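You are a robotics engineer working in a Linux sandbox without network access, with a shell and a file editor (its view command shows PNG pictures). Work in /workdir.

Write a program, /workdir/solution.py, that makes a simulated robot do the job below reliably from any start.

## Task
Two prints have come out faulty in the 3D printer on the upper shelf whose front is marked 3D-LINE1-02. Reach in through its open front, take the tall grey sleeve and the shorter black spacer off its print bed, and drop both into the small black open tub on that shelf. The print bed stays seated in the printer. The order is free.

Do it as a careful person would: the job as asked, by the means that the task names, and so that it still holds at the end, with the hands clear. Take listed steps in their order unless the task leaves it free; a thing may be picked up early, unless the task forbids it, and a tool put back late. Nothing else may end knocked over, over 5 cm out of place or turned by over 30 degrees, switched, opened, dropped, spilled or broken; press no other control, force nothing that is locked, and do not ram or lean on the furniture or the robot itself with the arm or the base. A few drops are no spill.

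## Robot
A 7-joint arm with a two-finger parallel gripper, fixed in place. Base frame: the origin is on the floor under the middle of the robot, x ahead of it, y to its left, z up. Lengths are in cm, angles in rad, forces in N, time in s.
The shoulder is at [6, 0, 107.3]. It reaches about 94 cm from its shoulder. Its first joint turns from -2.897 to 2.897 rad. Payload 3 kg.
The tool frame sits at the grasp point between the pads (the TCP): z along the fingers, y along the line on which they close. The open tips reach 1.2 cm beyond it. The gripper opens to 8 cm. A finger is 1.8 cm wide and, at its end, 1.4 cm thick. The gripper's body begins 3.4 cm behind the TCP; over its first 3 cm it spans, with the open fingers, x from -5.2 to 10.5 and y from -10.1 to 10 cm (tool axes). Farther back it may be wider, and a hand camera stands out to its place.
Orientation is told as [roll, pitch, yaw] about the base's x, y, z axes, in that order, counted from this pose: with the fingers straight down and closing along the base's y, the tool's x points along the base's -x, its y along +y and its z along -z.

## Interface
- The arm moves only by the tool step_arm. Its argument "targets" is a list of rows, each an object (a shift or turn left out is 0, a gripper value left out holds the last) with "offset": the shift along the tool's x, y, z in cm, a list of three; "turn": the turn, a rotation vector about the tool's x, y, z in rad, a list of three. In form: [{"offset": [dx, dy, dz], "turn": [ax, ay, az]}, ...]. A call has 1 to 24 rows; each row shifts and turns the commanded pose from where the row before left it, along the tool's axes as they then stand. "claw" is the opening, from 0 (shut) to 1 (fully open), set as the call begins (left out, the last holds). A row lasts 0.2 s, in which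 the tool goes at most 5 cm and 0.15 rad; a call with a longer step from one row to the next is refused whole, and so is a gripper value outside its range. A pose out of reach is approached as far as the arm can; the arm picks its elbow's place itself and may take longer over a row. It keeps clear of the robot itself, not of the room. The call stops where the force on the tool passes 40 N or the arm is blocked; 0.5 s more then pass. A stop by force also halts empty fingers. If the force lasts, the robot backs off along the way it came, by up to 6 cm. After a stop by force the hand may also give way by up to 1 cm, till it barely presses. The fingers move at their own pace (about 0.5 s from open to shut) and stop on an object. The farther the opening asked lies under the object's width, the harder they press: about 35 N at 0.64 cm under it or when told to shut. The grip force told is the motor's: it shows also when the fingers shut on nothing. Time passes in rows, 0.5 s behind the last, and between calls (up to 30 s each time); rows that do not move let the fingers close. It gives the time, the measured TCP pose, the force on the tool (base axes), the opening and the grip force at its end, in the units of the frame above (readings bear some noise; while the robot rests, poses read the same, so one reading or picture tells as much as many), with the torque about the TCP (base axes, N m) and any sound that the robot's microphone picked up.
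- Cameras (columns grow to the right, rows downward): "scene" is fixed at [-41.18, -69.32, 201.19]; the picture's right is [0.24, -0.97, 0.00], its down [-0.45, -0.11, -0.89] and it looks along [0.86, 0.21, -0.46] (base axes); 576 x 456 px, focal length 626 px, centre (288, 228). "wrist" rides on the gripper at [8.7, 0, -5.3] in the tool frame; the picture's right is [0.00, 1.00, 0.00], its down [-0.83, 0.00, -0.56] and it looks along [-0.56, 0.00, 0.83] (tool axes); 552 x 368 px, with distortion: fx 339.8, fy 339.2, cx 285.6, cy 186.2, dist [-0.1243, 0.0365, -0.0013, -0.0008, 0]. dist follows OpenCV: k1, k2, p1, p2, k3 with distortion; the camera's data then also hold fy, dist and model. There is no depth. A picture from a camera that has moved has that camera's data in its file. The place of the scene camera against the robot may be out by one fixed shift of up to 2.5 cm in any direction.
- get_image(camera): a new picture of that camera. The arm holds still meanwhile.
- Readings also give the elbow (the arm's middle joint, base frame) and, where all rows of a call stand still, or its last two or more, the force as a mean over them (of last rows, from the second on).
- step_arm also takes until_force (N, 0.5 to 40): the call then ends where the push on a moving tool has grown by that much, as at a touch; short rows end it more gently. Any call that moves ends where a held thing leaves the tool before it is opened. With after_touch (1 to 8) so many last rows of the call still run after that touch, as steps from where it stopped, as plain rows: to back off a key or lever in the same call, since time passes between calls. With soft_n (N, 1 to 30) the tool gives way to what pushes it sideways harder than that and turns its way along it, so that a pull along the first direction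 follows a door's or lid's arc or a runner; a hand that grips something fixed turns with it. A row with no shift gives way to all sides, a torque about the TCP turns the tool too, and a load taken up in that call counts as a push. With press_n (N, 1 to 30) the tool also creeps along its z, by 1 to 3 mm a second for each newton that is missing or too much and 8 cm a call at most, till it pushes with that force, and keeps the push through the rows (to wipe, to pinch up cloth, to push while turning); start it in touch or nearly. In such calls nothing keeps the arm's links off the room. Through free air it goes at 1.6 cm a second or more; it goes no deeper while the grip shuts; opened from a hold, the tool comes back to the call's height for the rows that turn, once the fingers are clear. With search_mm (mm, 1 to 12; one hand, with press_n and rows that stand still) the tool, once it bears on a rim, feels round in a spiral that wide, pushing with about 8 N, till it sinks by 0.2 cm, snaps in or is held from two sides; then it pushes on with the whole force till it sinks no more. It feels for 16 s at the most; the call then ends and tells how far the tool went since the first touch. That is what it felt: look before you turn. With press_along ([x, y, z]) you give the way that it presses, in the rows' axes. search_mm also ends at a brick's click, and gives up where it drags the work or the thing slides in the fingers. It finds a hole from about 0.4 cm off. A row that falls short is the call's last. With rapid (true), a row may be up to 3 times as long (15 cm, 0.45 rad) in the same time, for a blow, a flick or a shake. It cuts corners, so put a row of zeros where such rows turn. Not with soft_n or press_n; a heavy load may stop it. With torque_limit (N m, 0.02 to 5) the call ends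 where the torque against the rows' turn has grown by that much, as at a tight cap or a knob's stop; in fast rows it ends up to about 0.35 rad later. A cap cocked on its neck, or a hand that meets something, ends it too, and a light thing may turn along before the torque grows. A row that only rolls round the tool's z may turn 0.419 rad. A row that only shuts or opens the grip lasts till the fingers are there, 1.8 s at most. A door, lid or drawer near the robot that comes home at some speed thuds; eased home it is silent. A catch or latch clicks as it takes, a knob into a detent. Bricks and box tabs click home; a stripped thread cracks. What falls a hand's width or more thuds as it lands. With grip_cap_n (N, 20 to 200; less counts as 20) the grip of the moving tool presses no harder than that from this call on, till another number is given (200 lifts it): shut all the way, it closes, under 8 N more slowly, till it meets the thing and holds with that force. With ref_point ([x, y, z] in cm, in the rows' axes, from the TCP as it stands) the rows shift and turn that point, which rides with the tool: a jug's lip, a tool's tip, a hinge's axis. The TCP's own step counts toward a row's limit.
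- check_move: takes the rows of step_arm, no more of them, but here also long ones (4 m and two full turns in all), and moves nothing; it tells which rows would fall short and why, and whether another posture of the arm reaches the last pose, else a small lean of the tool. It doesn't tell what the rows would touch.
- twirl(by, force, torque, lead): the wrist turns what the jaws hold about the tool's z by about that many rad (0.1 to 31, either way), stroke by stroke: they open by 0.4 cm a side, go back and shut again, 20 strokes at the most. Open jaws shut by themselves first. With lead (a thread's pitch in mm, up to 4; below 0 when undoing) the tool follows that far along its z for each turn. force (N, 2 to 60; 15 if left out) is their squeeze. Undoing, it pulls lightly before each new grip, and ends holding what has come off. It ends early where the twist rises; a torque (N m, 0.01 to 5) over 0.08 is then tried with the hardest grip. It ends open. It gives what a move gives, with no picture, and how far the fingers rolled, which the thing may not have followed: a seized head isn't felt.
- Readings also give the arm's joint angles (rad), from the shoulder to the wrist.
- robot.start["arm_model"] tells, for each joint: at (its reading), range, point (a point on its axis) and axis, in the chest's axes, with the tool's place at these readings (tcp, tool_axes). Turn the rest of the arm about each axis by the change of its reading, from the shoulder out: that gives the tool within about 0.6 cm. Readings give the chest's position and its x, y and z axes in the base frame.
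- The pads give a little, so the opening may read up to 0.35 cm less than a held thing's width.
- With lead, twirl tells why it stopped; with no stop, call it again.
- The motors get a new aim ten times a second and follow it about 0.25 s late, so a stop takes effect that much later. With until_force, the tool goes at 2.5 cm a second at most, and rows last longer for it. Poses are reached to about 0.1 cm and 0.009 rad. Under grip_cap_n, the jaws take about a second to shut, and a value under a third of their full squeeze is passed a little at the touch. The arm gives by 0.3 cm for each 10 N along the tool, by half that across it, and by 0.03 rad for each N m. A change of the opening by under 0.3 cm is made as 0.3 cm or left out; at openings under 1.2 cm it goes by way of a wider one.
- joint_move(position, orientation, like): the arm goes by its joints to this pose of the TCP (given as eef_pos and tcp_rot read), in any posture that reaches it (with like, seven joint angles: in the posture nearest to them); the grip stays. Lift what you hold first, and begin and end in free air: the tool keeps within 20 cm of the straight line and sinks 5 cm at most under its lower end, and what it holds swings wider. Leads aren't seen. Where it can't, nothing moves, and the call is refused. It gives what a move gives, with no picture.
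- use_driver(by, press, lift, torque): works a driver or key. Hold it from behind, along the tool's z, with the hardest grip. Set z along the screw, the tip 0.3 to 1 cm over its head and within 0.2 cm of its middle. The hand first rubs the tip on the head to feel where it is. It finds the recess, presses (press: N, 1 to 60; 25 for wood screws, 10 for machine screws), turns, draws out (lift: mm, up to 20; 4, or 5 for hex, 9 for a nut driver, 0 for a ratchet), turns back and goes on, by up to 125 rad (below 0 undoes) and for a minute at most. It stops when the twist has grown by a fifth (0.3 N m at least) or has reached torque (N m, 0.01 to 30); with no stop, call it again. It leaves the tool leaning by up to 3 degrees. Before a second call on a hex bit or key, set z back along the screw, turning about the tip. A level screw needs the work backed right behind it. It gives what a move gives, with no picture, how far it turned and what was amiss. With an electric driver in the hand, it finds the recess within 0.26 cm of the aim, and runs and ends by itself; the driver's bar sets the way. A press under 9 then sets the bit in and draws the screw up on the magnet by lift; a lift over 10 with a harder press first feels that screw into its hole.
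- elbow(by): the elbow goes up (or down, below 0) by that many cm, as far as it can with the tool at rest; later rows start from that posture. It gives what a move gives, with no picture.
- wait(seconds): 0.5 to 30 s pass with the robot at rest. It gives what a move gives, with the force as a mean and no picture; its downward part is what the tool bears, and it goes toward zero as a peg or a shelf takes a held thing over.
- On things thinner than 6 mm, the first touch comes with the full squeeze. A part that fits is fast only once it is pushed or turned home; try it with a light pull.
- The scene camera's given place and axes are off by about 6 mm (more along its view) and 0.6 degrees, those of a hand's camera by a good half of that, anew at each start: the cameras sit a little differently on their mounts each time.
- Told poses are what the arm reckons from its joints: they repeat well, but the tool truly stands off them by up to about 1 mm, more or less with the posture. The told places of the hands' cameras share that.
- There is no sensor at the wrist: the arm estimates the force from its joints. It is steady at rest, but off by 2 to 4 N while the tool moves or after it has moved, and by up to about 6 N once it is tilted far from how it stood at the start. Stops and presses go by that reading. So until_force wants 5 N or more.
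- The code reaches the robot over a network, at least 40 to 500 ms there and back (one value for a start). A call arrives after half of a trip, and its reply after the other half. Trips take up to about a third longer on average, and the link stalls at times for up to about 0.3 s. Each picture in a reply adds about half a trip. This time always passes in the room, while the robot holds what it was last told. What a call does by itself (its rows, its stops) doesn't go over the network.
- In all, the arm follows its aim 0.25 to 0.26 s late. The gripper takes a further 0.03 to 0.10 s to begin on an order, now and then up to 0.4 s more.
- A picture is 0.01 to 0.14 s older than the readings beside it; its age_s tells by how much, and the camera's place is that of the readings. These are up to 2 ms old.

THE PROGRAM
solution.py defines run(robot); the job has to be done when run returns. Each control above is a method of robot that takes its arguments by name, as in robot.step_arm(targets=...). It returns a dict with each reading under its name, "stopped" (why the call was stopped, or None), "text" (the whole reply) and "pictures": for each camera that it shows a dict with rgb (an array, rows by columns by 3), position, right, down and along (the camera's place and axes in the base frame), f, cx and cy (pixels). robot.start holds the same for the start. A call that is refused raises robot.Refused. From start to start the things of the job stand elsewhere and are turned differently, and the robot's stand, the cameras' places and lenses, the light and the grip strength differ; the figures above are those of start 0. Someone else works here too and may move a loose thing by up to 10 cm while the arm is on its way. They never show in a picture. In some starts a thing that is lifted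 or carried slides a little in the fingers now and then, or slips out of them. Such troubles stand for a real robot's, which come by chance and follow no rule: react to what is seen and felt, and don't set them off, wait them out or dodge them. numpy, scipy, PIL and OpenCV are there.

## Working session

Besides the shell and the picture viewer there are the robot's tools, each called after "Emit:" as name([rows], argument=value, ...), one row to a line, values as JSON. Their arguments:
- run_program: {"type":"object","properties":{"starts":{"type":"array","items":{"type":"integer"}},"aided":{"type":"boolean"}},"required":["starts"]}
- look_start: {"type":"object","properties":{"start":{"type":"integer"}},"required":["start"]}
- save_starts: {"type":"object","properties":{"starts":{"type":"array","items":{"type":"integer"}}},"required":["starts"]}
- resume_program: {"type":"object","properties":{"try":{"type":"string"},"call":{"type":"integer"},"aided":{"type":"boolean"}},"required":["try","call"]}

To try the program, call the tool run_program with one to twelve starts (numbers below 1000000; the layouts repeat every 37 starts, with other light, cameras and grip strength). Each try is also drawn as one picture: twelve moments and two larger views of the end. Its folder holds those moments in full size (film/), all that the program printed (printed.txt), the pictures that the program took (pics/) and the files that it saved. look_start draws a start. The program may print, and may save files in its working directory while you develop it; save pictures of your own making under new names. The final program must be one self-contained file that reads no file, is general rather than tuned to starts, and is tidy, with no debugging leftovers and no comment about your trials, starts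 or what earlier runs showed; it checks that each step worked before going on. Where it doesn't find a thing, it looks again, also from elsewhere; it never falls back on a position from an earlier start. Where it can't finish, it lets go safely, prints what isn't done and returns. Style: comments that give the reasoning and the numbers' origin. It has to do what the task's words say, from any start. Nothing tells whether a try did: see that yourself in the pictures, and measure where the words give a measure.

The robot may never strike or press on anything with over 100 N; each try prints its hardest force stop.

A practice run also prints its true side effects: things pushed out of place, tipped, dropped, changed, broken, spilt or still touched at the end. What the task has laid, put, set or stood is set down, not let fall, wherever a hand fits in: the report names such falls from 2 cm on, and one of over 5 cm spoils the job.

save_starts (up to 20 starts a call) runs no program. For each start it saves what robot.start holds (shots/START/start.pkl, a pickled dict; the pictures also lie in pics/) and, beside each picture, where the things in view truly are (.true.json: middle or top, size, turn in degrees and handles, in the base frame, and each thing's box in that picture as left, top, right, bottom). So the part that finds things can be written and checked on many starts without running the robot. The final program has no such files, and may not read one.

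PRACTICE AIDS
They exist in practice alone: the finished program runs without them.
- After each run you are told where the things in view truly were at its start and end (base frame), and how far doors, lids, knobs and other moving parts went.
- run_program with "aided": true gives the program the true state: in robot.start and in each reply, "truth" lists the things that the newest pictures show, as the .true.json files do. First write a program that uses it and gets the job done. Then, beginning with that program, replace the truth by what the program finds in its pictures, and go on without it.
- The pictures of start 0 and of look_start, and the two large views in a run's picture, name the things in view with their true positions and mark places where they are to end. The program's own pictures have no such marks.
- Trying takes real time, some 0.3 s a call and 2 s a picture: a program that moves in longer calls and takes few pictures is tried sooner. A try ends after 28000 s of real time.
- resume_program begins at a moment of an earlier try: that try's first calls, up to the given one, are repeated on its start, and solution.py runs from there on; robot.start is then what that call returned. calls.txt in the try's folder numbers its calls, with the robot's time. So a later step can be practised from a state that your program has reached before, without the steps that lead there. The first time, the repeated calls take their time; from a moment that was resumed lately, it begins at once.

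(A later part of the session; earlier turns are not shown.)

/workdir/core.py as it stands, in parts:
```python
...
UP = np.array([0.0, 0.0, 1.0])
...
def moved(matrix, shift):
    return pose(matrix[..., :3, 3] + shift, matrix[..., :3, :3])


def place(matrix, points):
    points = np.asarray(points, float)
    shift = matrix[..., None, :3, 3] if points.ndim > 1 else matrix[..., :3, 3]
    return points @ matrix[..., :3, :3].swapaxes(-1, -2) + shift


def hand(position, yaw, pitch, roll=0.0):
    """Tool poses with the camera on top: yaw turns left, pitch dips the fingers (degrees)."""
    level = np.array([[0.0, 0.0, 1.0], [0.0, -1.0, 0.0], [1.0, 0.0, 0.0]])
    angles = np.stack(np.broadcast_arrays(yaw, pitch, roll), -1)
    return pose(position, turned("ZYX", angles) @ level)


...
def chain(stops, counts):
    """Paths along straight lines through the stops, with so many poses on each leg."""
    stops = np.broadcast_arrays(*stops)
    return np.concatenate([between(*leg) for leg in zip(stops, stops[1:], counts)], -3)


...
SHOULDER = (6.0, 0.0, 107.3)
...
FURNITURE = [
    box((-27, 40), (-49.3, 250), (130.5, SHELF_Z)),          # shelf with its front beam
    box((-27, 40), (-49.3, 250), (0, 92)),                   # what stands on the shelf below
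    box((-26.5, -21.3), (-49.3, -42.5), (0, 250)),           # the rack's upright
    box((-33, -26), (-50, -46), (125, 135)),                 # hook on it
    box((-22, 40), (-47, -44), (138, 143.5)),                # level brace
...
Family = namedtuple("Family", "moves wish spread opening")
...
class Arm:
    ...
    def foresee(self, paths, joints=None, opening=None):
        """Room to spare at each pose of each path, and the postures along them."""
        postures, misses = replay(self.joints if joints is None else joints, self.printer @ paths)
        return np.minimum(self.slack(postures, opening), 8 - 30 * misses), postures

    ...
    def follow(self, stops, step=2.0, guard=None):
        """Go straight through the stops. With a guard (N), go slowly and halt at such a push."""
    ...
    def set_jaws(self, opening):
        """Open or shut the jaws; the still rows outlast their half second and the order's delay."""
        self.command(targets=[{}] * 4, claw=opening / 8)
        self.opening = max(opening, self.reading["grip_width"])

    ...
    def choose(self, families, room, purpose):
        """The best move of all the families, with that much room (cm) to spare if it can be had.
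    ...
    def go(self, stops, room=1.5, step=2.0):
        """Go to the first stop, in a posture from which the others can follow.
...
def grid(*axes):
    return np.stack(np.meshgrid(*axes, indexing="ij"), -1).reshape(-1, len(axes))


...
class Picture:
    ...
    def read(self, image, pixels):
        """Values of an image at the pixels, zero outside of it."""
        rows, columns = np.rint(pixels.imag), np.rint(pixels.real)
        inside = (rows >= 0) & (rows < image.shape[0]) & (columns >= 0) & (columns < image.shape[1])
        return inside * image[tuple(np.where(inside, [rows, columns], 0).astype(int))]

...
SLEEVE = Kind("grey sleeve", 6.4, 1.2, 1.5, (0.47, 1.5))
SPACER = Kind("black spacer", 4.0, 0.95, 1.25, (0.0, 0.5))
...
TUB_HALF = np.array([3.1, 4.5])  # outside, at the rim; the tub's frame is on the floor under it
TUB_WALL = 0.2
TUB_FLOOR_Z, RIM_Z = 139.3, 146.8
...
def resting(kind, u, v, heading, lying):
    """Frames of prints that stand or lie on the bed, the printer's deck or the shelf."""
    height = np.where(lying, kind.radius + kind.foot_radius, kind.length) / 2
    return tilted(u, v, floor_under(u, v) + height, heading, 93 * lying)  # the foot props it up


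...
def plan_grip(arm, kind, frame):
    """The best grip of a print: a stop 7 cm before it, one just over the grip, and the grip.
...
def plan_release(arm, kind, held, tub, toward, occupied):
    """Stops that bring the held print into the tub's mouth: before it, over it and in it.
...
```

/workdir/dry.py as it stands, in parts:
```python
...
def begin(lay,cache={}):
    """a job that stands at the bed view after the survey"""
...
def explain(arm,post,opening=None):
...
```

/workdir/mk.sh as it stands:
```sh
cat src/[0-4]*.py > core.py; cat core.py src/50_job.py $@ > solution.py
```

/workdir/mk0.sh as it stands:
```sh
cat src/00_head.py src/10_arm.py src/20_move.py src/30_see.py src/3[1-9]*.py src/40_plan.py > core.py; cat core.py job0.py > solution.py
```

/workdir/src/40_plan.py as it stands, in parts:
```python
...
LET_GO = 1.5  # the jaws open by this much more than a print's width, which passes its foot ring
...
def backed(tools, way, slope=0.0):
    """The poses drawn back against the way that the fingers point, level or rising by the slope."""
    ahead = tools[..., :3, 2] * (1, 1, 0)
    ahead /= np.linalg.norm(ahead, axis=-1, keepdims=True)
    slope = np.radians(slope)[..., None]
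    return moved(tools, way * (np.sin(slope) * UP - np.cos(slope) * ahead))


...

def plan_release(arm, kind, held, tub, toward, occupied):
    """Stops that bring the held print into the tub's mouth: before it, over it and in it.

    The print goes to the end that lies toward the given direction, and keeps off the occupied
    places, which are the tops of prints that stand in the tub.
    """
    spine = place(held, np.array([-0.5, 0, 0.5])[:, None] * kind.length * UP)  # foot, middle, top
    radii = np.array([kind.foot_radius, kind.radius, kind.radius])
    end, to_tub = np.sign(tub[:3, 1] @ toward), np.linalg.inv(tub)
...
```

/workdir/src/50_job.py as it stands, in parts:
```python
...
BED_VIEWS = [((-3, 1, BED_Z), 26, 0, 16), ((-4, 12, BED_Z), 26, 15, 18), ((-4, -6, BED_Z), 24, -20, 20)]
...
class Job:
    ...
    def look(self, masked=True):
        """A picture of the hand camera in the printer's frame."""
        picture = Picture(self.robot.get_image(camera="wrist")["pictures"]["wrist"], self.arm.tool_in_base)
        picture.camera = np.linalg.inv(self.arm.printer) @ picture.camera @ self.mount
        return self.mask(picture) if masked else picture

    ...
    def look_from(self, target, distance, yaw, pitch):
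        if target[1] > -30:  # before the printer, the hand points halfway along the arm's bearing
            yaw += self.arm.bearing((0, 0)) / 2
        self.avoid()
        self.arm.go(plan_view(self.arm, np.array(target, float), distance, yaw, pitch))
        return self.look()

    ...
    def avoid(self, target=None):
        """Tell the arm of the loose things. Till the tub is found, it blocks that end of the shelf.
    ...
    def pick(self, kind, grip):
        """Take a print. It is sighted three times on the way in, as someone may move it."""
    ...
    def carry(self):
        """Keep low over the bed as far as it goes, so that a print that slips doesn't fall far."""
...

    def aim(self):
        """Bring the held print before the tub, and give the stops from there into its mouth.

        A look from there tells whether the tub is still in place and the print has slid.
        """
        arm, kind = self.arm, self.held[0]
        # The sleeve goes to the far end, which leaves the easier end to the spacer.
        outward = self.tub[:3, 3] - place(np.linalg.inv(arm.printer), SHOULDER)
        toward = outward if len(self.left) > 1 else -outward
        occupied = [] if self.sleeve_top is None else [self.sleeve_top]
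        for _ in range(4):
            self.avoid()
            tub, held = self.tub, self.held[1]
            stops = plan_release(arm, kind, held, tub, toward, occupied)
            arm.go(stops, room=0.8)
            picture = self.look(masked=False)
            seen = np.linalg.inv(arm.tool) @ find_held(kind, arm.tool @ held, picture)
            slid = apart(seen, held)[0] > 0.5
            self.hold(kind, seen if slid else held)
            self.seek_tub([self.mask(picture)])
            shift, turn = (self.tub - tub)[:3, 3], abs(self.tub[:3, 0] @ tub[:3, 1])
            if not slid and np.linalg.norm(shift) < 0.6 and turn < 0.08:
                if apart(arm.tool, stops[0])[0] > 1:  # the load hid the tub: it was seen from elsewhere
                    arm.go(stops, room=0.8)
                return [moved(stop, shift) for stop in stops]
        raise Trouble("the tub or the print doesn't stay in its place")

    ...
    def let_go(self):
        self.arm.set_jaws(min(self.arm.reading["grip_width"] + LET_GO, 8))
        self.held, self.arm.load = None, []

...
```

View /workdir/view/s.png

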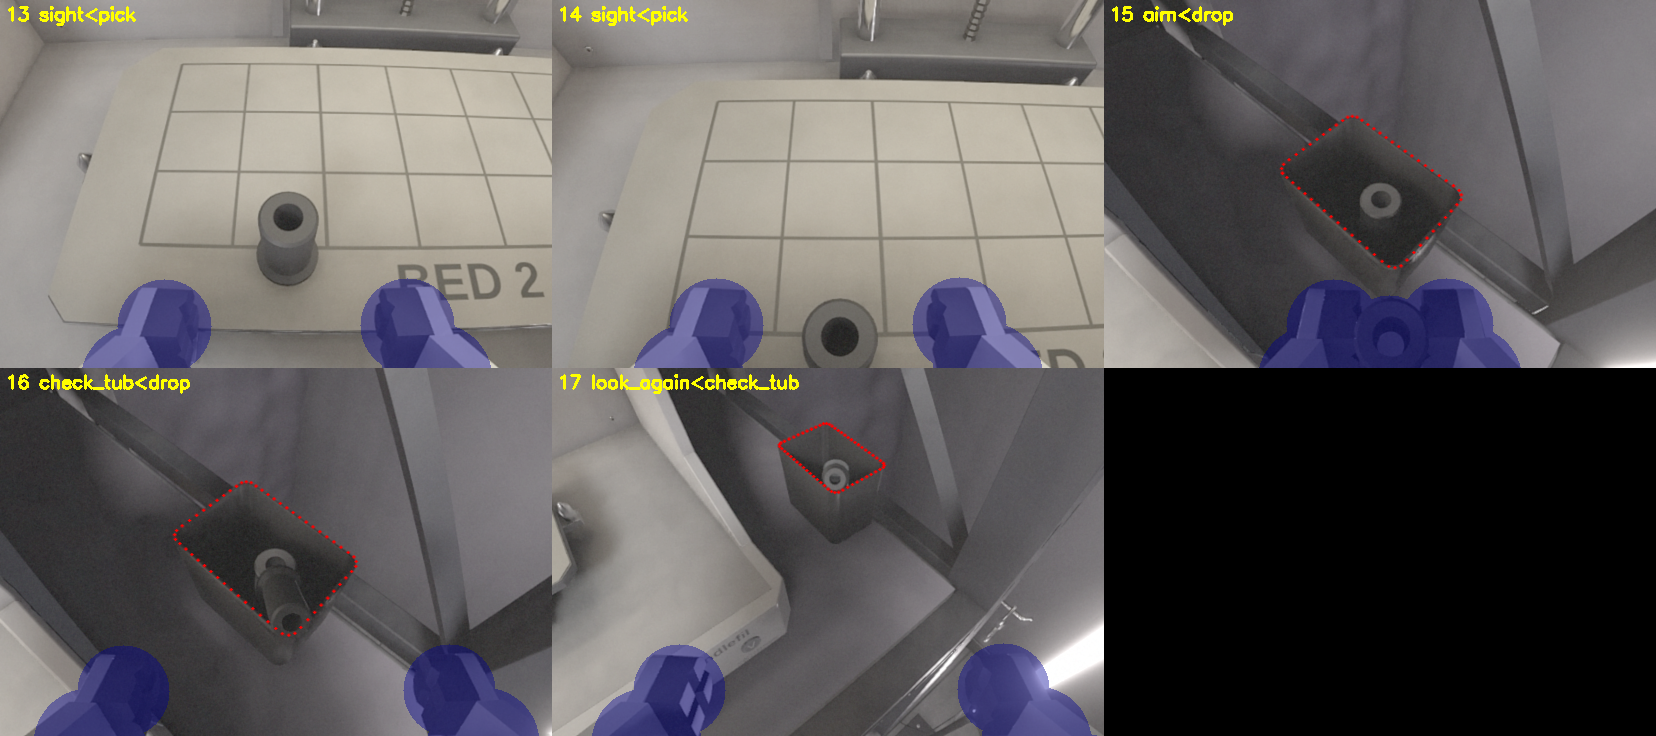

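```bash
cd /workdir && cat > t61.py <<'EOF'
"""dry: where the sleeve is let go in each layout, and the spacer's margins for scattered sleeves"""
from dry import *
import copy
def take(job,r,kind,u,v):
    arm=job.arm;job.places[kind]=resting(kind,u,v,0,0);job.avoid(kind)
    g=S.plan_grip(arm,kind,job.places[kind]);job.sight=lambda k,t:job.places[k];r.width=2*kind.radius-.1
    job.pick(kind,g);job.carry();job.avoid()
def rel(job,kind,occ):
    arm=job.arm;outward=job.tub[:3,3]-place(np.linalg.inv(arm.printer),SHOULDER)
    st=S.plan_release(arm,kind,job.held[1],job.tub,outward if kind is S.SLEEVE else -outward,occ)
    return st,np.linalg.inv(job.tub)@st[2]@job.held[1],np.sign(job.tub[:3,1]@outward)
def one(lay):
    job,r=begin(lay);arm=job.arm;rnd=np.random.default_rng(lay)
    job.places={S.SPACER:resting(SPACER,-5,7.6,0,0)}
    s=f'{lay:2d} tub {job.tub[:2,3].round(1)}'
    try:
        take(job,r,S.SLEEVE,-4.5,-1.4);st,P,e=rel(job,S.SLEEVE,[]);foot=place(P,(0,0,-3.2))
        s+=f' sleeve foot {(foot*(e,e,1)).round(1)} lean {np.degrees(np.arccos(P[2,2])):.0f} care {arm.care} |'
        arm.go(st,room=.8);arm.follow(st[1:]);r.width=0;job.let_go();arm.follow(st[1::-1]);arm.set_jaws(8);job.left=[S.SPACER]
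        job.look_from(*S.BED_VIEWS[0]);take(job,r,S.SPACER,-5,7.6)
    except S.Trouble as t: return s+f' FAIL {t}'
    for k in range(int(sys.argv[1])):
        top=np.r_[np.clip(foot[:2]+rnd.normal(0,.7,2),(-1.35,-2.7),(1.35,2.7)),145.7]
        try:
            st,P,e=rel(job,S.SPACER,[place(job.tub,top)]);f=place(P,(0,0,-2))
            s+=f' [s{np.linalg.norm(f[:2]-top[:2])-2.45:.2f} w{(np.array([2.9,4.3])-1.25-abs(f[:2])).min():.2f} z{f[2]-145.7:.2f} l{np.degrees(np.arccos(P[2,2])):.0f} c{arm.care}]'
        except S.Trouble as t: s+=f' [FAIL {top[:2]*e}]'
    return s
if __name__=='__main__':
    lays=[int(x) for x in sys.argv[2].split(',')] if len(sys.argv)>2 else range(37)
    for o in Pool(2).imap(one,lays):print(o,flush=True)
EOF
export OMP_NUM_THREADS=1; time python t61.py 3
```

```text
 0 tub [ -7.7 -39.5] sleeve foot [ -0.6  -1.1 147.3] lean 5 care 1.0 | [s-0.17 w0.60 z1.98 l8 c0.4] [s-0.09 w0.42 z2.21 l8 c0.4] [s0.52 w0.68 z2.38 l10 c0.4]
 1 tub [ -7.8 -37.3] sleeve foot [  0.3   1.7 145.9] lean 3 care 1.0 | [s0.62 w1.13 z0.26 l1 c1.0] [s1.36 w1.64 z0.22 l1 c1.0] [s0.86 w1.18 z0.22 l2 c1.0]
 2 tub [ -8.5 -38.7] sleeve foot [  0.1   1.6 146.4] lean 3 care 1.0 | [s1.12 w1.43 z0.16 l2 c1.0] [s1.81 w1.34 z0.05 l1 c1.0] [s0.64 w1.19 z0.41 l3 c1.0]
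 3 tub [-16.4 -35.8] sleeve foot [  0.2   1.6 146.7] lean 3 care 1.0 | [s1.83 w1.64 z0.10 l3 c1.0] [s1.07 w1.56 z0.10 l3 c1.0] [s0.99 w1.45 z0.12 l3 c1.0]
 4 tub [-16.  -38.9] sleeve foot [  0.    0.8 147. ] lean 11 care 1.0 | [s0.59 w1.04 z0.70 l1 c1.0] [s0.47 w1.00 z0.27 l4 c1.0] [s0.58 w1.08 z0.48 l6 c1.0]
 5 tub [ -7.5 -38.9] sleeve foot [ -0.   -0.3 146.8] lean 3 care 1.0 | [s0.49 w0.98 z0.76 l3 c1.0] [s-0.05 w0.47 z1.07 l4 c1.0] [s0.29 w0.61 z0.54 l5 c1.0]
 6 tub [ -9.5 -36.5] sleeve foot [ -0.2   1.7 146.6] lean 3 care 1.0 | [s0.48 w0.97 z0.31 l4 c1.0] [s1.09 w1.55 z0.11 l1 c1.0] [s0.58 w1.07 z0.19 l4 c1.0]
 7 tub [-14.3 -38.4] sleeve foot [ -0.2   0.7 145.9] lean 8 care 1.0 | [s0.34 w0.88 z0.30 l2 c1.0] [s0.65 w1.11 z0.17 l1 c1.0] [s0.83 w1.16 z0.14 l2 c1.0]
 8 tub [-12.7 -38.5] sleeve foot [  0.2   1.5 146.2] lean 7 care 1.0 | [s1.69 w1.54 z0.09 l1 c1.0] [s0.99 w1.49 z0.22 l3 c1.0] [s0.91 w1.54 z0.24 l4 c1.0]
 9 tub [-12.7 -36.6] sleeve foot [ -0.1   1.7 146.1] lean 2 care 1.0 | [s0.78 w1.32 z0.16 l2 c1.0] [s0.77 w1.32 z0.12 l2 c1.0] [s1.12 w1.56 z0.16 l3 c1.0]
10 tub [-12.7 -38. ] sleeve foot [  0.2   1.6 146.6] lean 5 care 1.0 | [s1.15 w1.62 z0.22 l3 c1.0] [s0.79 w1.35 z0.19 l3 c1.0] [s0.77 w1.32 z0.25 l2 c1.0]
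11 tub [-13.6 -39.4] sleeve foot [ -0.3   1.5 148.4] lean 9 care 1.0 | [s1.05 w1.32 z0.51 l5 c1.0] [s0.64 w1.17 z0.75 l3 c1.0] [s0.57 w1.13 z0.51 l3 c1.0]
12 tub [-10.6 -35.9] sleeve foot [ -0.    1.7 145.2] lean 3 care 1.0 | [s1.37 w1.52 z0.05 l2 c1.0] [s1.09 w1.64 z0.30 l1 c1.0] [s0.62 w1.18 z0.36 l1 c1.0]
13 tub [ -9.4 -35.6] sleeve foot [ -0.1   1.6 145.7] lean 6 care 1.0 | [s0.58 w1.07 z0.66 l2 c1.0] [s0.92 w1.43 z0.21 l1 c1.0] [s1.05 w1.54 z0.20 l2 c1.0]
14 tub [ -9.1 -37.8] sleeve foot [  0.    1.3 146.5] lean 6 care 1.0 | [s0.97 w1.56 z0.14 l1 c1.0] [s1.53 w1.60 z0.10 l2 c1.0] [s0.42 w0.79 z0.19 l3 c1.0]
15 tub [ -8.8 -37.6] sleeve foot [  0.2   1.1 145.9] lean 8 care 1.0 | [s1.03 w1.51 z0.18 l3 c1.0] [s0.78 w1.27 z0.12 l4 c1.0] [s0.37 w0.83 z0.09 l2 c1.0]
16 tub [-11.8 -37.8] sleeve foot [  0.3   0.6 146.4] lean 13 care 1.0 | [s0.32 w0.80 z0.32 l3 c1.0] [s0.12 w0.63 z0.29 l3 c1.0] [s0.64 w1.14 z0.39 l1 c1.0]
17 tub [-12.3 -37.9] sleeve foot [  0.1   1.6 145.6] lean 4 care 1.0 | [s0.96 w1.37 z0.04 l1 c1.0] [s0.40 w0.90 z0.47 l5 c1.0] [s0.90 w1.34 z0.32 l2 c1.0]
18 tub [-14.8 -36.9] sleeve foot [  0.1   1.7 146.6] lean 3 care 1.0 | [s1.34 w1.65 z0.19 l0 c1.0] [s1.33 w1.65 z0.19 l0 c1.0] [s0.75 w1.31 z0.19 l1 c1.0]
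19 tub [ -9.7 -36.3] sleeve foot [ -0.2   1.7 146.1] lean 4 care 1.0 | [s1.36 w1.61 z0.18 l3 c1.0] [s0.66 w1.26 z0.29 l4 c1.0] [s0.50 w0.95 z0.49 l1 c1.0]
20 tub [-15.4 -37.5] sleeve foot [  0.2   1.6 146.3] lean 7 care 1.0 | [s0.50 w0.98 z0.32 l2 c1.0] [s0.78 w1.31 z0.12 l2 c1.0] [s1.02 w1.52 z0.06 l0 c1.0]
21 tub [-12.6 -38. ] sleeve foot [  0.3   1.7 146. ] lean 4 care 1.0 | [s0.39 w0.92 z0.42 l1 c1.0] [s0.60 w1.12 z0.24 l4 c1.0] [s1.31 w1.52 z0.07 l2 c1.0]
22 tub [ -6.8 -38.7] sleeve foot [ -0.    0.2 148.5] lean 3 care 1.0 | [s0.09 w0.62 z1.72 l4 c1.0] [s0.28 w0.71 z1.39 l4 c1.0] [s0.09 w0.58 z0.87 l4 c1.0]
23 tub [-11.8 -35.4] sleeve foot [  0.2   1.7 146.3] lean 3 care 1.0 | [s0.77 w1.29 z0.05 l0 c1.0] [s1.69 w1.54 z0.13 l2 c1.0] [s1.31 w1.58 z0.18 l4 c1.0]
24 tub [-11.5 -36.3] sleeve foot [ -0.2   1.6 146.6] lean 4 care 1.0 | [s0.91 w1.25 z0.13 l0 c1.0] [s1.03 w1.37 z0.04 l1 c1.0] [s0.94 w1.42 z0.14 l2 c1.0]
25 tub [-15.3 -38.4] sleeve foot [  0.3   1.3 146.8] lean 5 care 1.0 | [s0.68 w1.21 z0.16 l0 c1.0] [s1.87 w1.48 z0.02 l1 c1.0] [s0.45 w0.92 z0.70 l3 c1.0]
26 tub [ -8.3 -36.8] sleeve foot [ -0.    1.5 146.7] lean 3 care 1.0 | [s1.95 w1.57 z0.15 l4 c1.0] [s0.48 w0.94 z0.61 l8 c1.0] [s1.06 w1.42 z0.15 l2 c1.0]
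27 tub [-12.7 -38.8] sleeve foot [ -0.    0.7 146.4] lean 5 care 1.0 | [s0.39 w0.87 z0.55 l4 c1.0] [s0.83 w1.29 z0.15 l2 c1.0] [s0.55 w1.09 z0.60 l1 c1.0]
28 tub [-13.5 -39.5] sleeve foot [ -0.3   1.6 147.8] lean 8 care 1.0 | [s0.76 w1.14 z0.23 l4 c1.0] [s0.79 w1.09 z0.42 l3 c1.0] [s1.75 w1.14 z0.29 l2 c1.0]
29 tub [-15.2 -36.5] sleeve foot [  0.    1.7 145.3] lean 4 care 1.0 | [s0.93 w1.45 z0.09 l4 c1.0] [s0.88 w1.34 z0.15 l2 c1.0] [s0.84 w1.36 z0.07 l2 c1.0]
30 tub [-12.5 -38.1] sleeve foot [  0.3   0.8 145.9] lean 10 care 1.0 | [s0.41 w0.89 z0.28 l3 c1.0] [s0.77 w1.14 z0.32 l2 c1.0] [s0.43 w1.04 z2.36 l4 c1.0]
31 tub [-16.4 -38.8] sleeve foot [  0.3   1.6 145.4] lean 3 care 1.0 | [s0.74 w1.27 z0.19 l2 c1.0] [s1.08 w1.49 z0.14 l2 c1.0] [s0.77 w1.24 z0.12 l1 c1.0]
32 tub [ -9.7 -39.1] sleeve foot [ -0.1   1.5 146.3] lean 6 care 1.0 | [s0.63 w1.18 z0.33 l1 c1.0] [s0.60 w1.07 z0.25 l5 c1.0] [s1.70 w1.57 z0.37 l2 c1.0]
33 tub [-12.5 -36.6] sleeve foot [  0.1   0.7 146.1] lean 11 care 1.0 | [s0.59 w1.18 z0.17 l3 c1.0] [s0.53 w0.95 z0.25 l1 c1.0] [s0.43 w0.92 z0.39 l2 c1.0]
34 tub [-10.7 -38.6] sleeve foot [  0.1   1.1 147.8] lean 10 care 1.0 | [s1.21 w1.18 z0.34 l8 c1.0] [s0.71 w1.12 z0.67 l8 c1.0] [s0.63 w1.17 z0.17 l4 c1.0]
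35 tub [-14.3 -38.9] sleeve foot [ -0.3   1.5 146.1] lean 6 care 1.0 | [s0.59 w1.10 z0.44 l4 c1.0] [s0.61 w1.12 z0.23 l3 c1.0] [s0.87 w1.50 z0.17 l2 c1.0]
36 tub [ -8.9 -38.1] sleeve foot [ -0.3   1.6 146.6] lean 3 care 1.0 | [s0.72 w1.21 z0.48 l5 c1.0] [s0.73 w1.33 z0.70 l5 c1.0] [s0.61 w1.11 z0.18 l6 c1.0]
real	7m28.363s
user	14m2.961s
sys	0m31.865s
```

```bash
cd /workdir && cat > t62.py <<'EOF'
from t61 import *
def one(lay):
    job,r=begin(lay);arm=job.arm
    job.places={S.SPACER:resting(SPACER,-5,7.6,0,0)}
    s=f'{lay:2d} tub {job.tub[:2,3].round(1)} yaw {np.degrees(np.arctan2(job.tub[1,0],job.tub[0,0])):.0f} shoulder {place(np.linalg.inv(arm.printer),SHOULDER).round(1)}\n'
    def ex(st):
        po=arm.foresee(chain([arm.tool,*st],[5,3,3])[None])[1][0]
        return f'  {st[2][:3,3].round(1)} {ypr(st[2]).round()} q {po[-1].round(2)}\n   {explain(arm,po[-1])}\n   {explain(arm,po[-4])}\n'
    take(job,r,S.SLEEVE,-4.5,-1.4);st,P,e=rel(job,S.SLEEVE,[]);foot=place(P,(0,0,-3.2));s+=ex(st)
    arm.go(st,room=.8);arm.follow(st[1:]);r.width=0;job.let_go();arm.follow(st[1::-1]);arm.set_jaws(8);job.left=[S.SPACER]
    job.look_from(*S.BED_VIEWS[0]);take(job,r,S.SPACER,-5,7.6)
    st,P,e=rel(job,S.SPACER,[place(job.tub,np.r_[foot[:2],145.7])]);s+=ex(st)
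    return s
if __name__=='__main__':
    for o in Pool(2).imap(one,[0,5,22,11]):print(o,flush=True)
EOF
export OMP_NUM_THREADS=1; time python t62.py; python - <<'EOF'
import sys;sys.path.insert(0,'/workdir')
from core import *
for i,b in enumerate(FURNITURE):print(i,b[0][:3,3].round(1),b[1].round(1))
EOF
```

```text
 0 tub [ -7.7 -39.5] yaw 89 shoulder [-72.2   7.8 107.3]
  [ -8.6 -38.6 151. ] [-42.  21.  -5.] q [ 1.25 -0.62 -2.14  0.78 -0.96  0.79 -2.82]
   [(0.24, (4.0, 0.0, 8.3, 0.0), 10), (0.44, (7.0, -1.4, 9.2, -7.7), 2), (0.49, (7.0, 0.0, 7.2, -7.9), 2), (0.51, (4.0, 0.0, 9.0, -6.0), 0)]
   [(0.41, (4.0, 0.0, 8.3, 0.0), 10), (0.44, (7.0, -1.4, 9.2, -7.7), 2), (0.48, (7.0, 0.0, 7.2, -7.9), 2), (0.63, (7.0, 1.4, 9.2, -7.7), 2)]
  [ -6.8 -38.  150.7] [-36.  17.   0.] q [-0.92  0.63 -0.94  0.79  0.78  0.64 -3.39]
   [(0.14, (7.0, -1.0, 9.2, -4.3), 5), (0.31, (7.0, 1.0, 9.2, -4.3), 5), (0.32, (4.0, 0.0, 8.3, 0.0), 10), (0.81, (7.0, 0.0, 7.2, -5.3), 5)]
   [(0.26, (7.0, -1.0, 9.2, -4.3), 5), (0.53, (7.0, 1.0, 9.2, -4.3), 5), (0.64, (4.0, 0.0, 8.3, 0.0), 10), (0.88, (7.0, 0.0, 7.2, -5.3), 5)]

 5 tub [ -7.5 -38.9] yaw 68 shoulder [-55.5 -11.4 107.3]
  [ -7.6 -38.9 150.5] [-41.  25.  -1.] q [ 1.2  -0.98 -0.75  1.77 -1.63  1.38 -2.28]
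   [(0.37, (7.0, -1.0, 9.2, -4.3), 5), (0.38, (7.0, 1.0, -9.2, -4.3), 21), (0.46, (7.0, 0.0, 7.2, -5.3), 5), (0.51, (7.0, -1.0, -9.2, -4.3), 21)]
   [(0.69, (7.0, 1.0, -9.2, -4.3), 21), (0.82, (7.0, -1.0, -9.2, -4.3), 21), (0.85, (7.0, 0.0, 7.2, -5.3), 5), (0.86, (7.0, -1.4, 9.2, -7.7), 2)]
  [ -9.6 -36.9 149.6] [-49.  24.   2.] q [ 1.06 -0.89 -0.7   1.85 -1.6   1.42 -2.08]
   [(0.51, (7.0, -1.0, -9.2, -4.3), 22), (0.83, (7.0, -1.8288648304315402, 8.05010560917949e-25, 0.9511711931002267), 28), (0.87, (7.0, 1.0, -9.2, -4.3), 21), (0.88, (7.0, -1.0, -9.2, -4.3), 21)]
   [(1.25, (7.0, 1.0, -9.2, -4.3), 21), (1.25, (7.0, -1.0, -9.2, -4.3), 21), (1.62, (7.0, 1.0, 9.2, -4.3), 2), (1.73, (7.0, -1.0, -9.2, -4.3), 22)]

22 tub [ -6.8 -38.7] yaw -85 shoulder [-47.3  14.4 107.3]
  [ -6.8 -38.6 152.1] [-39.  24.   2.] q [ 0.46 -0.02 -0.62  1.42  0.41  0.64 -3.57]
   [(0.37, (7.0, -1.0, 9.2, -4.3), 5), (0.41, (7.0, 1.0, -9.2, -4.3), 21), (0.51, (7.0, 0.0, 7.2, -5.3), 5), (0.53, (7.0, -1.0, -9.2, -4.3), 21)]
   [(0.42, (7.0, -1.0, 9.2, -4.3), 5), (0.44, (7.0, 1.0, -9.2, -4.3), 21), (0.54, (7.0, 0.0, 7.2, -5.3), 5), (0.55, (7.0, -1.0, -9.2, -4.3), 21)]
  [ -9.2 -38.2 149.4] [-47.  32.   2.] q [ 0.19 -0.08 -0.34  1.5   0.14  0.71 -3.3 ]
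   [(0.61, (7.0, 1.0, -9.2, -4.3), 21), (0.63, (7.0, -1.0, -9.2, -4.3), 22), (0.74, (7.0, -1.0, -9.2, -4.3), 21), (0.92, (7.0, 1.2, 9.2, -6.0), 2)]
   [(0.92, (7.0, 1.2, 9.2, -6.0), 2), (0.98, (7.0, 1.4, 9.2, -7.7), 2), (1.03, (7.0, 1.0, -9.2, -4.3), 21), (1.04, (7.0, -1.2, 9.2, -6.0), 2)]

11 tub [-13.6 -39.4] yaw -72 shoulder [-62.2   9.3 107.3]
  [-12.4 -39.2 152.1] [-62.  28.   6.] q [ 0.94  0.21 -1.04  1.21 -0.13  0.77 -2.68]
   [(0.56, (4.0, 0.0, 8.3, 0.0), 10), (0.63, (7.0, 1.0, 9.2, -4.3), 2), (1.42, (7.0, 0.0, 7.2, -5.3), 2), (1.55, (7.0, -1.0, 9.2, -4.3), 2)]
   [(0.63, (7.0, 1.0, 9.2, -4.3), 2), (0.65, (4.0, 0.0, 8.3, 0.0), 10), (1.42, (7.0, 0.0, 7.2, -5.3), 2), (1.55, (7.0, -1.0, 9.2, -4.3), 2)]
  [-15.8 -39.6 149.4] [-67.  25.   5.] q [ 1.15  0.   -1.13  1.44 -0.59  0.69 -2.39]
   [(0.82, (4.0, 0.0, 8.3, 0.0), 10), (1.05, (7.0, 1.0, 9.2, -4.3), 2), (1.18, (7.0, 0.0, 1.5999999999999999, 0.3), 27), (1.18, (4.0, 0.0, 8.3, 0.0), 0)]
   [(0.92, (4.0, 0.0, 8.3, 0.0), 10), (1.05, (7.0, 1.0, 9.2, -4.3), 2), (1.72, (7.0, 0.0, 7.2, -5.3), 2), (1.88, (4.0, 0.0, 8.3, 0.0), 12)]

0 [  6.5 100.4 134.7] [ 33.5 149.6   4.2]
1 [  6.5 100.4  46. ] [ 33.5 149.6  46. ]
2 [-23.9 -45.9 125. ] [  2.6   3.4 125. ]
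3 [-29.5 -48.  130. ] [3.5 2.  5. ]
4 [  9.  -45.5 140.8] [31.   1.5  2.8]
5 [ -3.8 -45.7 164.8] [ 1.3  1.5 30. ]
6 [-130.  -70.  125.] [170.  20. 125.]
7 [-85.5  51.5  50. ] [11.5 10.5 50. ]
8 [  5.5  56.  157. ] [24.5 14.  18. ]
9 [-19.5  36.5 141. ] [1.5 1.5 2. ]
10 [  0.    0.  141.8] [16.5 29.2  2.9]
11 [-16.7  23.8 141.8] [0.7 1.2 1.8]
12 [-16.5 -22.2 141.7] [0.5 3.6 1.1]
13 [  0.   0. 148.] [ 8.  16.5  0.5]
14 [  0.   0. 148.] [ 7.  17.5  0.5]
15 [ -0.4   0.  146.4] [ 9.4 13.   1.7]
16 [  0.    0.  146.6] [ 1.2 19.   1.9]
17 [ 12.5   0.  160.1] [ 4.  29.2 15.4]
18 [  0.    0.  171.9] [16.5 29.2  3.6]
19 [ -9.8   0.  168.2] [ 0.9 21.5  0.8]
20 [  0.   20.5 167.2] [3.7 4.1 1.8]
21 [  5.3 -28.6 157.6] [6.  0.7 9.7]
22 [ -5.7 -28.6 145.1] [2.5 0.7 4.7]
23 [  5.3  28.6 157.6] [6.  0.7 9.7]
24 [ -5.7  28.6 145.1] [2.5 0.7 4.7]
real	0m45.544s
user	1m12.063s
sys	0m4.420s
```

```bash
cd /workdir && cp -r src src_bak3 && python - <<'EOF'
p='src/40_plan.py';s=open(p).read()
i=s.index('def plan_release')
s=s[:i]+'''def plan_release(arm, kind, held, tub, taken):
    """Stops that bring the held print into the tub's mouth: before it, over it and in it.

    The print keeps off the place (x, y in the tub's frame) that is taken by the other one:
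    if its foot caught the top of the standing sleeve, it could jam between that and the rim.
    """
    spine = place(held, np.array([-0.5, 0, 0.5])[:, None] * kind.length * UP)  # foot, middle, top
    radii = np.array([kind.foot_radius, kind.radius, kind.radius])
    # The opened fingers are as wide as the mouth and would wedge in it, so their tips stay over it.
    opening = min(arm.opening + LET_GO, 8)
    tips = grid([-0.9, 0.9], np.array([-1, 1]) * (opening / 2 + 1.4), [1.2])

    def moves(options, least_gap):
        tools = hand(options[:, :3], *options[:, 3:].T)
        in_tub = np.linalg.inv(tub) @ tools
        points, axis = place(in_tub, spine), (in_tub @ held)[:, :3, 2]
        across = np.sqrt(1 - np.clip(axis, -1, 1) ** 2)  # how far a ring reaches along each axis
        lean, to_wall = across[:, 2], TUB_HALF - TUB_WALL - np.abs(points[..., :2])
        margins = (to_wall - radii[:, None] * across[:, None, :2]).min(-1)
        gap = (np.linalg.norm(points[..., :2] - taken, axis=-1) - radii).min(-1) - SLEEVE.radius
        lowest = points[..., 2].min(-1) - lean * kind.foot_radius
        over = moved(tools, np.maximum(RIM_Z + 1.2 - lowest, 0.1)[:, None] * UP)
        # A centimetre of room all round comes first; then a short fall and an upright print.
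        room = np.minimum(margins.min(-1), gap)
        value = 8 * (np.minimum(room, 1.1) + 0.1 * room - 0.1 * points[:, 1, 2] - 2 * lean ** 2)
        # If need be, the upper end overhangs the rim: with the rest well inside, the print tips in.
        margins[np.arange(len(tools)), np.where(axis[:, 2] > 0, 2, 0)] += 2.5 * lean
        # The places of tub and print are each known to about 0.15 cm.
        margin = np.min([margins.min(-1) - 0.4 * lean, place(tools, tips)[..., 2].min(-1) - RIM_Z], 0) - 0.35
        return [backed(moved(over, 1.5 * UP), 6), over, tools], value, np.minimum(margin, gap - least_gap)

    away = -1.5 * np.sign(taken[1])
    wishes = [(*place(tub, (0, y, RIM_Z + 3)), yaw, 28, 0) for y, yaw in ((away, -35), (away, -65), (-away, -50))]
    for least_gap in (0.4, -np.inf):
        try:
            return arm.choose([Family(partial(moves, least_gap=least_gap), wish, (1, 1, 1, 12, 8, 8), opening)
                               for wish in wishes], 0.8, "get over the tub").stops
        except NoWay:
            if least_gap < 0:
                raise
'''
open(p,'w').write(s)
p='src/50_job.py';s=open(p).read()
a=s.index("        # The sleeve goes to the far end");b=s.index("            arm.go(stops, room=0.8)\n            picture = self.look(masked=False)")
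s=s[:a]+'''        for _ in range(4):
            self.avoid()
            tub, held = self.tub, self.held[1]
            stops = plan_release(arm, kind, held, tub, self.taken())
'''+s[b:]
s=s.replace('''    def aim(self):
''','''    def taken(self):
        """The place in the tub that is the other print's. The first goes to the far end, which
        leaves the easier end to the second."""
        to_tub = np.linalg.inv(self.tub)
        if self.sleeve_top is not None:
            return place(to_tub, self.sleeve_top)[:2]
        near = np.sign(place(to_tub @ np.linalg.inv(self.arm.printer), SHOULDER)[1])
        return np.array([0, 2.2 * (near if len(self.left) > 1 else -near)])

    def aim(self):
''')
open(p,'w').write(s)
EOF
sed -i 's/st=S.plan_release(arm,kind,job.held\[1\],job.tub,outward if kind is S.SLEEVE else -outward,occ)/job.sleeve_top=occ[0] if occ else None;st=S.plan_release(arm,kind,job.held[1],job.tub,job.taken())/' t61.py
sh mk.sh devlog.py; export OMP_NUM_THREADS=1; time python t61.py 4 0,5,22,11,16,30,33,4
```

```text
 0 tub [ -7.7 -39.5] sleeve foot [ -0.8   0.9 148.2] lean 7 care 0.4 | [s0.80 w0.78 z2.96 l5 c1.0] [s0.82 w0.66 z1.81 l5 c1.0] [s0.65 w0.67 z1.96 l2 c1.0] [s0.42 w0.37 z1.63 l6 c1.0]
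 5 tub [ -7.5 -38.9] sleeve foot [  0.1   1.6 150. ] lean 2 care 1.0 | [s1.61 w1.49 z0.33 l5 c1.0] [s1.04 w0.95 z0.23 l6 c1.0] [s1.07 w1.09 z0.69 l2 c1.0] [s1.43 w1.34 z0.08 l4 c1.0]
22 tub [ -6.8 -38.7] sleeve foot [ -0.6   1.6 150.1] lean 7 care 1.0 | [s0.97 w0.97 z1.46 l3 c1.0] [s1.10 w1.11 z1.42 l2 c1.0] [s0.70 w0.70 z0.94 l2 c1.0] [s1.42 w1.29 z0.08 l5 c1.0]
11 tub [-13.6 -39.4] sleeve foot [ -0.5   1.5 146.7] lean 11 care 1.0 | [s1.99 w1.10 z0.04 l3 c1.0] [s0.94 w0.97 z0.48 l1 c1.0] [s0.88 w0.91 z0.92 l2 c1.0] [s1.06 w1.06 z0.84 l8 c1.0]
16 tub [-11.8 -37.8] sleeve foot [  0.5   1.4 146.8] lean 7 care 1.0 | [s0.95 w0.99 z0.28 l3 c1.0] [s0.73 w0.73 z0.27 l2 c1.0] [s1.18 w1.23 z-0.14 l3 c1.0] [s1.11 w1.16 z0.08 l0 c1.0]
30 tub [-12.5 -38.1] sleeve foot [  0.4   1.5 148.3] lean 5 care 1.0 | [s0.92 w0.93 z-0.03 l3 c1.0] [s1.18 w1.18 z-0.06 l5 c1.0] [s0.49 w0.51 z0.65 l2 c1.0] [s0.84 w0.85 z0.58 l3 c1.0]
33 tub [-12.5 -36.6] sleeve foot [ -0.3   1.4 147.9] lean 7 care 1.0 | [s1.27 w1.24 z-0.16 l2 c1.0] [s1.11 w1.09 z0.30 l3 c1.0] [s0.85 w0.84 z-0.07 l3 c1.0] [s0.90 w0.85 z0.01 l3 c1.0]
 4 tub [-16.  -38.9] sleeve foot [  0.4   1.5 148.2] lean 6 care 1.0 | [s1.18 w1.22 z-0.08 l2 c1.0] [s0.96 w0.97 z0.03 l3 c1.0] [s1.24 w1.21 z0.08 l4 c1.0] [s1.09 w1.09 z0.03 l3 c1.0]
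real	1m53.694s
user	3m16.531s
sys	0m10.483s
```

```bash
cd /workdir && python - <<'EOF'
p='src/40_plan.py';s=open(p).read()
s=s.replace('''        room = np.minimum(margins.min(-1), gap)
        value = 8 * (np.minimum(room, 1.1) + 0.1 * room - 0.1 * points[:, 1, 2] - 2 * lean ** 2)
''','''        wall = margins.min(-1)
        value = 8 * (np.minimum(np.minimum(wall, gap), 1.1) + 0.1 * wall + 0.15 * gap
                     - 0.15 * points[:, 1, 2] - 2 * lean ** 2)
''')
open(p,'w').write(s)
p='src/50_job.py';s=open(p).read()
s=s.replace("2.2 * (near if","2.7 * (near if")
open(p,'w').write(s)
EOF
sh mk.sh devlog.py; export OMP_NUM_THREADS=1; time python t61.py 3
```

```text
 0 tub [ -7.7 -39.5] sleeve foot [ -0.3   0.8 147.8] lean 6 care 0.4 | [s0.82 w0.56 z1.92 l6 c1.0] [s0.63 w0.63 z1.33 l3 c1.0] [s0.47 w0.66 z1.00 l2 c1.0]
 1 tub [ -7.8 -37.3] sleeve foot [  0.2   1.4 145.6] lean 6 care 1.0 | [s0.84 w0.74 z-0.13 l2 c1.0] [s1.84 w1.11 z-0.12 l2 c1.0] [s0.92 w0.95 z0.13 l1 c1.0]
 2 tub [ -8.5 -38.7] sleeve foot [ -0.1   1.4 145.9] lean 7 care 1.0 | [s1.27 w1.13 z0.04 l2 c1.0] [s2.09 w1.21 z-0.13 l5 c1.0] [s0.95 w0.91 z-0.19 l4 c1.0]
 3 tub [-16.4 -35.8] sleeve foot [ -0.1   1.6 146. ] lean 6 care 1.0 | [s2.54 w1.10 z-0.13 l3 c1.0] [s1.49 w1.10 z-0.14 l1 c1.0] [s1.22 w1.14 z-0.12 l1 c1.0]
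 4 tub [-16.  -38.9] sleeve foot [  0.3   1.2 147. ] lean 9 care 1.0 | [s1.00 w1.02 z0.03 l2 c1.0] [s0.88 w0.87 z0.05 l2 c1.0] [s1.17 w1.09 z-0.06 l5 c1.0]
 5 tub [ -7.5 -38.9] sleeve foot [ -0.1   1.3 149.4] lean 6 care 1.0 | [s1.73 w1.20 z0.14 l5 c1.0] [s0.93 w0.79 z-0.02 l1 c1.0] [s1.07 w1.06 z0.22 l7 c1.0]
 6 tub [ -9.5 -36.5] sleeve foot [ -0.1   1.5 146.4] lean 5 care 1.0 | [s0.78 w0.63 z0.13 l5 c1.0] [s1.58 w1.09 z-0.14 l2 c1.0] [s0.78 w0.82 z0.01 l3 c1.0]
 7 tub [-14.3 -38.4] sleeve foot [ -0.2   1.2 146.8] lean 7 care 1.0 | [s0.84 w0.81 z0.12 l1 c1.0] [s1.23 w1.15 z-0.06 l2 c1.0] [s1.31 w1.15 z-0.12 l3 c1.0]
 8 tub [-12.7 -38.5] sleeve foot [  0.2   1.7 145.8] lean 6 care 1.0 | [s2.40 w1.16 z0.04 l6 c1.0] [s1.79 w1.11 z-0.05 l4 c1.0] [s1.42 w1.36 z0.10 l5 c1.0]
 9 tub [-12.7 -36.6] sleeve foot [ -0.3   1.7 145.5] lean 7 care 1.0 | [s1.11 w1.11 z-0.16 l1 c1.0] [s1.06 w1.07 z0.02 l1 c1.0] [s1.42 w1.22 z-0.11 l2 c1.0]
10 tub [-12.7 -38. ] sleeve foot [  0.3   1.4 146.3] lean 6 care 1.0 | [s1.67 w1.13 z-0.06 l3 c1.0] [s1.05 w1.02 z0.07 l2 c1.0] [s1.10 w0.99 z-0.08 l1 c1.0]
11 tub [-13.6 -39.4] sleeve foot [ -0.5   1.2 146.3] lean 12 care 1.0 | [s1.64 w1.07 z0.21 l3 c1.0] [s0.80 w0.80 z0.57 l4 c1.0] [s0.71 w0.67 z0.08 l2 c1.0]
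12 tub [-10.6 -35.9] sleeve foot [ -0.3   1.7 145.1] lean 4 care 1.0 | [s1.92 w1.10 z-0.09 l2 c1.0] [s1.72 w1.10 z-0.14 l2 c1.0] [s0.92 w0.87 z-0.12 l1 c1.0]
13 tub [ -9.4 -35.6] sleeve foot [ -0.2   1.7 145.5] lean 6 care 1.0 | [s0.86 w0.82 z0.38 l1 c1.0] [s1.28 w1.12 z-0.23 l1 c1.0] [s1.37 w1.26 z-0.19 l1 c1.0]
14 tub [ -9.1 -37.8] sleeve foot [ -0.    1.3 146.5] lean 6 care 1.0 | [s1.49 w1.11 z-0.09 l2 c1.0] [s2.37 w1.17 z-0.05 l3 c1.0] [s0.71 w0.59 z-0.01 l3 c1.0]
15 tub [ -8.8 -37.6] sleeve foot [ -0.1   1.2 146.5] lean 7 care 1.0 | [s1.58 w1.10 z-0.19 l1 c1.0] [s1.13 w1.09 z0.18 l2 c1.0] [s0.73 w0.73 z0.17 l2 c1.0]
16 tub [-11.8 -37.8] sleeve foot [  0.2   1.1 147. ] lean 8 care 1.0 | [s0.81 w0.79 z0.50 l2 c1.0] [s0.68 w0.66 z-0.09 l3 c1.0] [s1.20 w1.07 z-0.04 l2 c1.0]
17 tub [-12.3 -37.9] sleeve foot [ -0.3   1.7 145. ] lean 5 care 1.0 | [s1.25 w1.17 z-0.05 l2 c1.0] [s0.77 w0.74 z0.15 l4 c1.0] [s1.29 w1.14 z-0.01 l3 c1.0]
18 tub [-14.8 -36.9] sleeve foot [ -0.1   1.6 146.2] lean 4 care 1.0 | [s1.89 w1.16 z-0.18 l1 c1.0] [s1.94 w1.12 z-0.24 l1 c1.0] [s1.04 w1.06 z-0.08 l2 c1.0]
19 tub [ -9.7 -36.3] sleeve foot [ -0.3   1.6 146.2] lean 3 care 1.0 | [s1.81 w1.19 z-0.01 l4 c1.0] [s0.88 w0.93 z-0.08 l5 c1.0] [s0.70 w0.67 z0.08 l2 c1.0]
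20 tub [-15.4 -37.5] sleeve foot [  0.    1.6 146.4] lean 6 care 1.0 | [s0.82 w0.72 z0.08 l5 c1.0] [s1.10 w1.15 z-0.06 l2 c1.0] [s1.35 w1.21 z-0.19 l1 c1.0]
21 tub [-12.6 -38. ] sleeve foot [  0.3   1.6 145.6] lean 4 care 1.0 | [s0.65 w0.69 z-0.14 l2 c1.0] [s0.85 w0.88 z0.01 l4 c1.0] [s1.66 w1.16 z-0.14 l2 c1.0]
22 tub [ -6.8 -38.7] sleeve foot [ -0.6   1.  147.7] lean 7 care 1.0 | [s0.72 w0.82 z0.02 l3 c1.0] [s0.90 w0.93 z0.51 l5 c1.0] [s0.45 w0.45 z0.73 l4 c1.0]
23 tub [-11.8 -35.4] sleeve foot [  0.2   1.6 146.1] lean 4 care 1.0 | [s1.06 w1.08 z-0.18 l2 c1.0] [s1.90 w1.40 z-0.19 l2 c1.0] [s2.22 w1.09 z-0.14 l1 c1.0]
24 tub [-11.5 -36.3] sleeve foot [  0.    1.6 146.6] lean 3 care 1.0 | [s1.11 w1.13 z-0.11 l1 c1.0] [s1.44 w1.12 z-0.09 l1 c1.0] [s1.38 w1.11 z-0.07 l2 c1.0]
25 tub [-15.3 -38.4] sleeve foot [  0.2   1.3 146.9] lean 3 care 1.0 | [s1.00 w1.00 z-0.16 l2 c1.0] [s2.18 w1.13 z-0.23 l1 c1.0] [s0.74 w0.74 z0.19 l3 c1.0]
26 tub [ -8.3 -36.8] sleeve foot [ -0.    1.5 146.4] lean 3 care 1.0 | [s2.49 w1.10 z-0.20 l1 c1.0] [s0.72 w0.73 z0.01 l3 c1.0] [s1.35 w1.15 z-0.17 l1 c1.0]
27 tub [-12.7 -38.8] sleeve foot [  0.    1.1 146.9] lean 3 care 1.0 | [s0.84 w0.78 z-0.22 l1 c1.0] [s1.47 w1.13 z-0.12 l1 c1.0] [s0.95 w1.05 z-0.13 l1 c1.0]
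28 tub [-13.5 -39.5] sleeve foot [ -0.3   1.2 146.2] lean 5 care 1.0 | [s1.10 w1.07 z-0.02 l4 c1.0] [s0.68 w0.74 z-0.06 l3 c1.0] [s1.34 w1.09 z0.02 l2 c1.0]
29 tub [-15.2 -36.5] sleeve foot [ -0.3   1.7 145. ] lean 4 care 1.0 | [s1.23 w1.13 z-0.04 l2 c1.0] [s1.14 w1.10 z-0.14 l1 c1.0] [s1.08 w1.10 z-0.03 l1 c1.0]
30 tub [-12.5 -38.1] sleeve foot [  0.3   1.2 146.3] lean 8 care 1.0 | [s0.82 w0.85 z0.04 l2 c1.0] [s1.09 w1.10 z0.27 l3 c1.0] [s0.38 w0.31 z0.13 l3 c1.0]
31 tub [-16.4 -38.8] sleeve foot [  0.2   1.6 145.6] lean 4 care 1.0 | [s1.02 w1.00 z0.17 l3 c1.0] [s1.81 w1.12 z0.02 l3 c1.0] [s1.04 w1.09 z0.25 l4 c1.0]
32 tub [ -9.7 -39.1] sleeve foot [  0.    1.6 146.3] lean 6 care 1.0 | [s0.97 w0.95 z0.45 l5 c1.0] [s0.99 w0.84 z-0.05 l2 c1.0] [s2.21 w1.16 z0.03 l0 c1.0]
33 tub [-12.5 -36.6] sleeve foot [ -0.1   1.1 147.2] lean 8 care 1.0 | [s1.10 w1.13 z0.11 l4 c1.0] [s0.95 w0.95 z0.25 l4 c1.0] [s0.75 w0.79 z-0.12 l3 c1.0]
34 tub [-10.7 -38.6] sleeve foot [ -0.2   1.1 147.9] lean 7 care 1.0 | [s1.50 w1.07 z0.21 l5 c1.0] [s1.04 w0.94 z0.06 l7 c1.0] [s1.03 w0.96 z0.27 l6 c1.0]
35 tub [-14.3 -38.9] sleeve foot [ -0.3   1.1 145.8] lean 8 care 1.0 | [s0.76 w0.73 z-0.07 l2 c1.0] [s0.90 w0.89 z0.55 l4 c1.0] [s1.14 w1.07 z0.07 l2 c1.0]
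36 tub [ -8.9 -38.1] sleeve foot [ -0.2   1.3 145.8] lean 1 care 1.0 | [s0.88 w0.90 z0.87 l2 c1.0] [s0.89 w0.88 z0.10 l4 c1.0] [s1.12 w1.08 z0.69 l1 c1.0]
real	7m15.035s
user	13m24.133s
sys	0m38.906s
```

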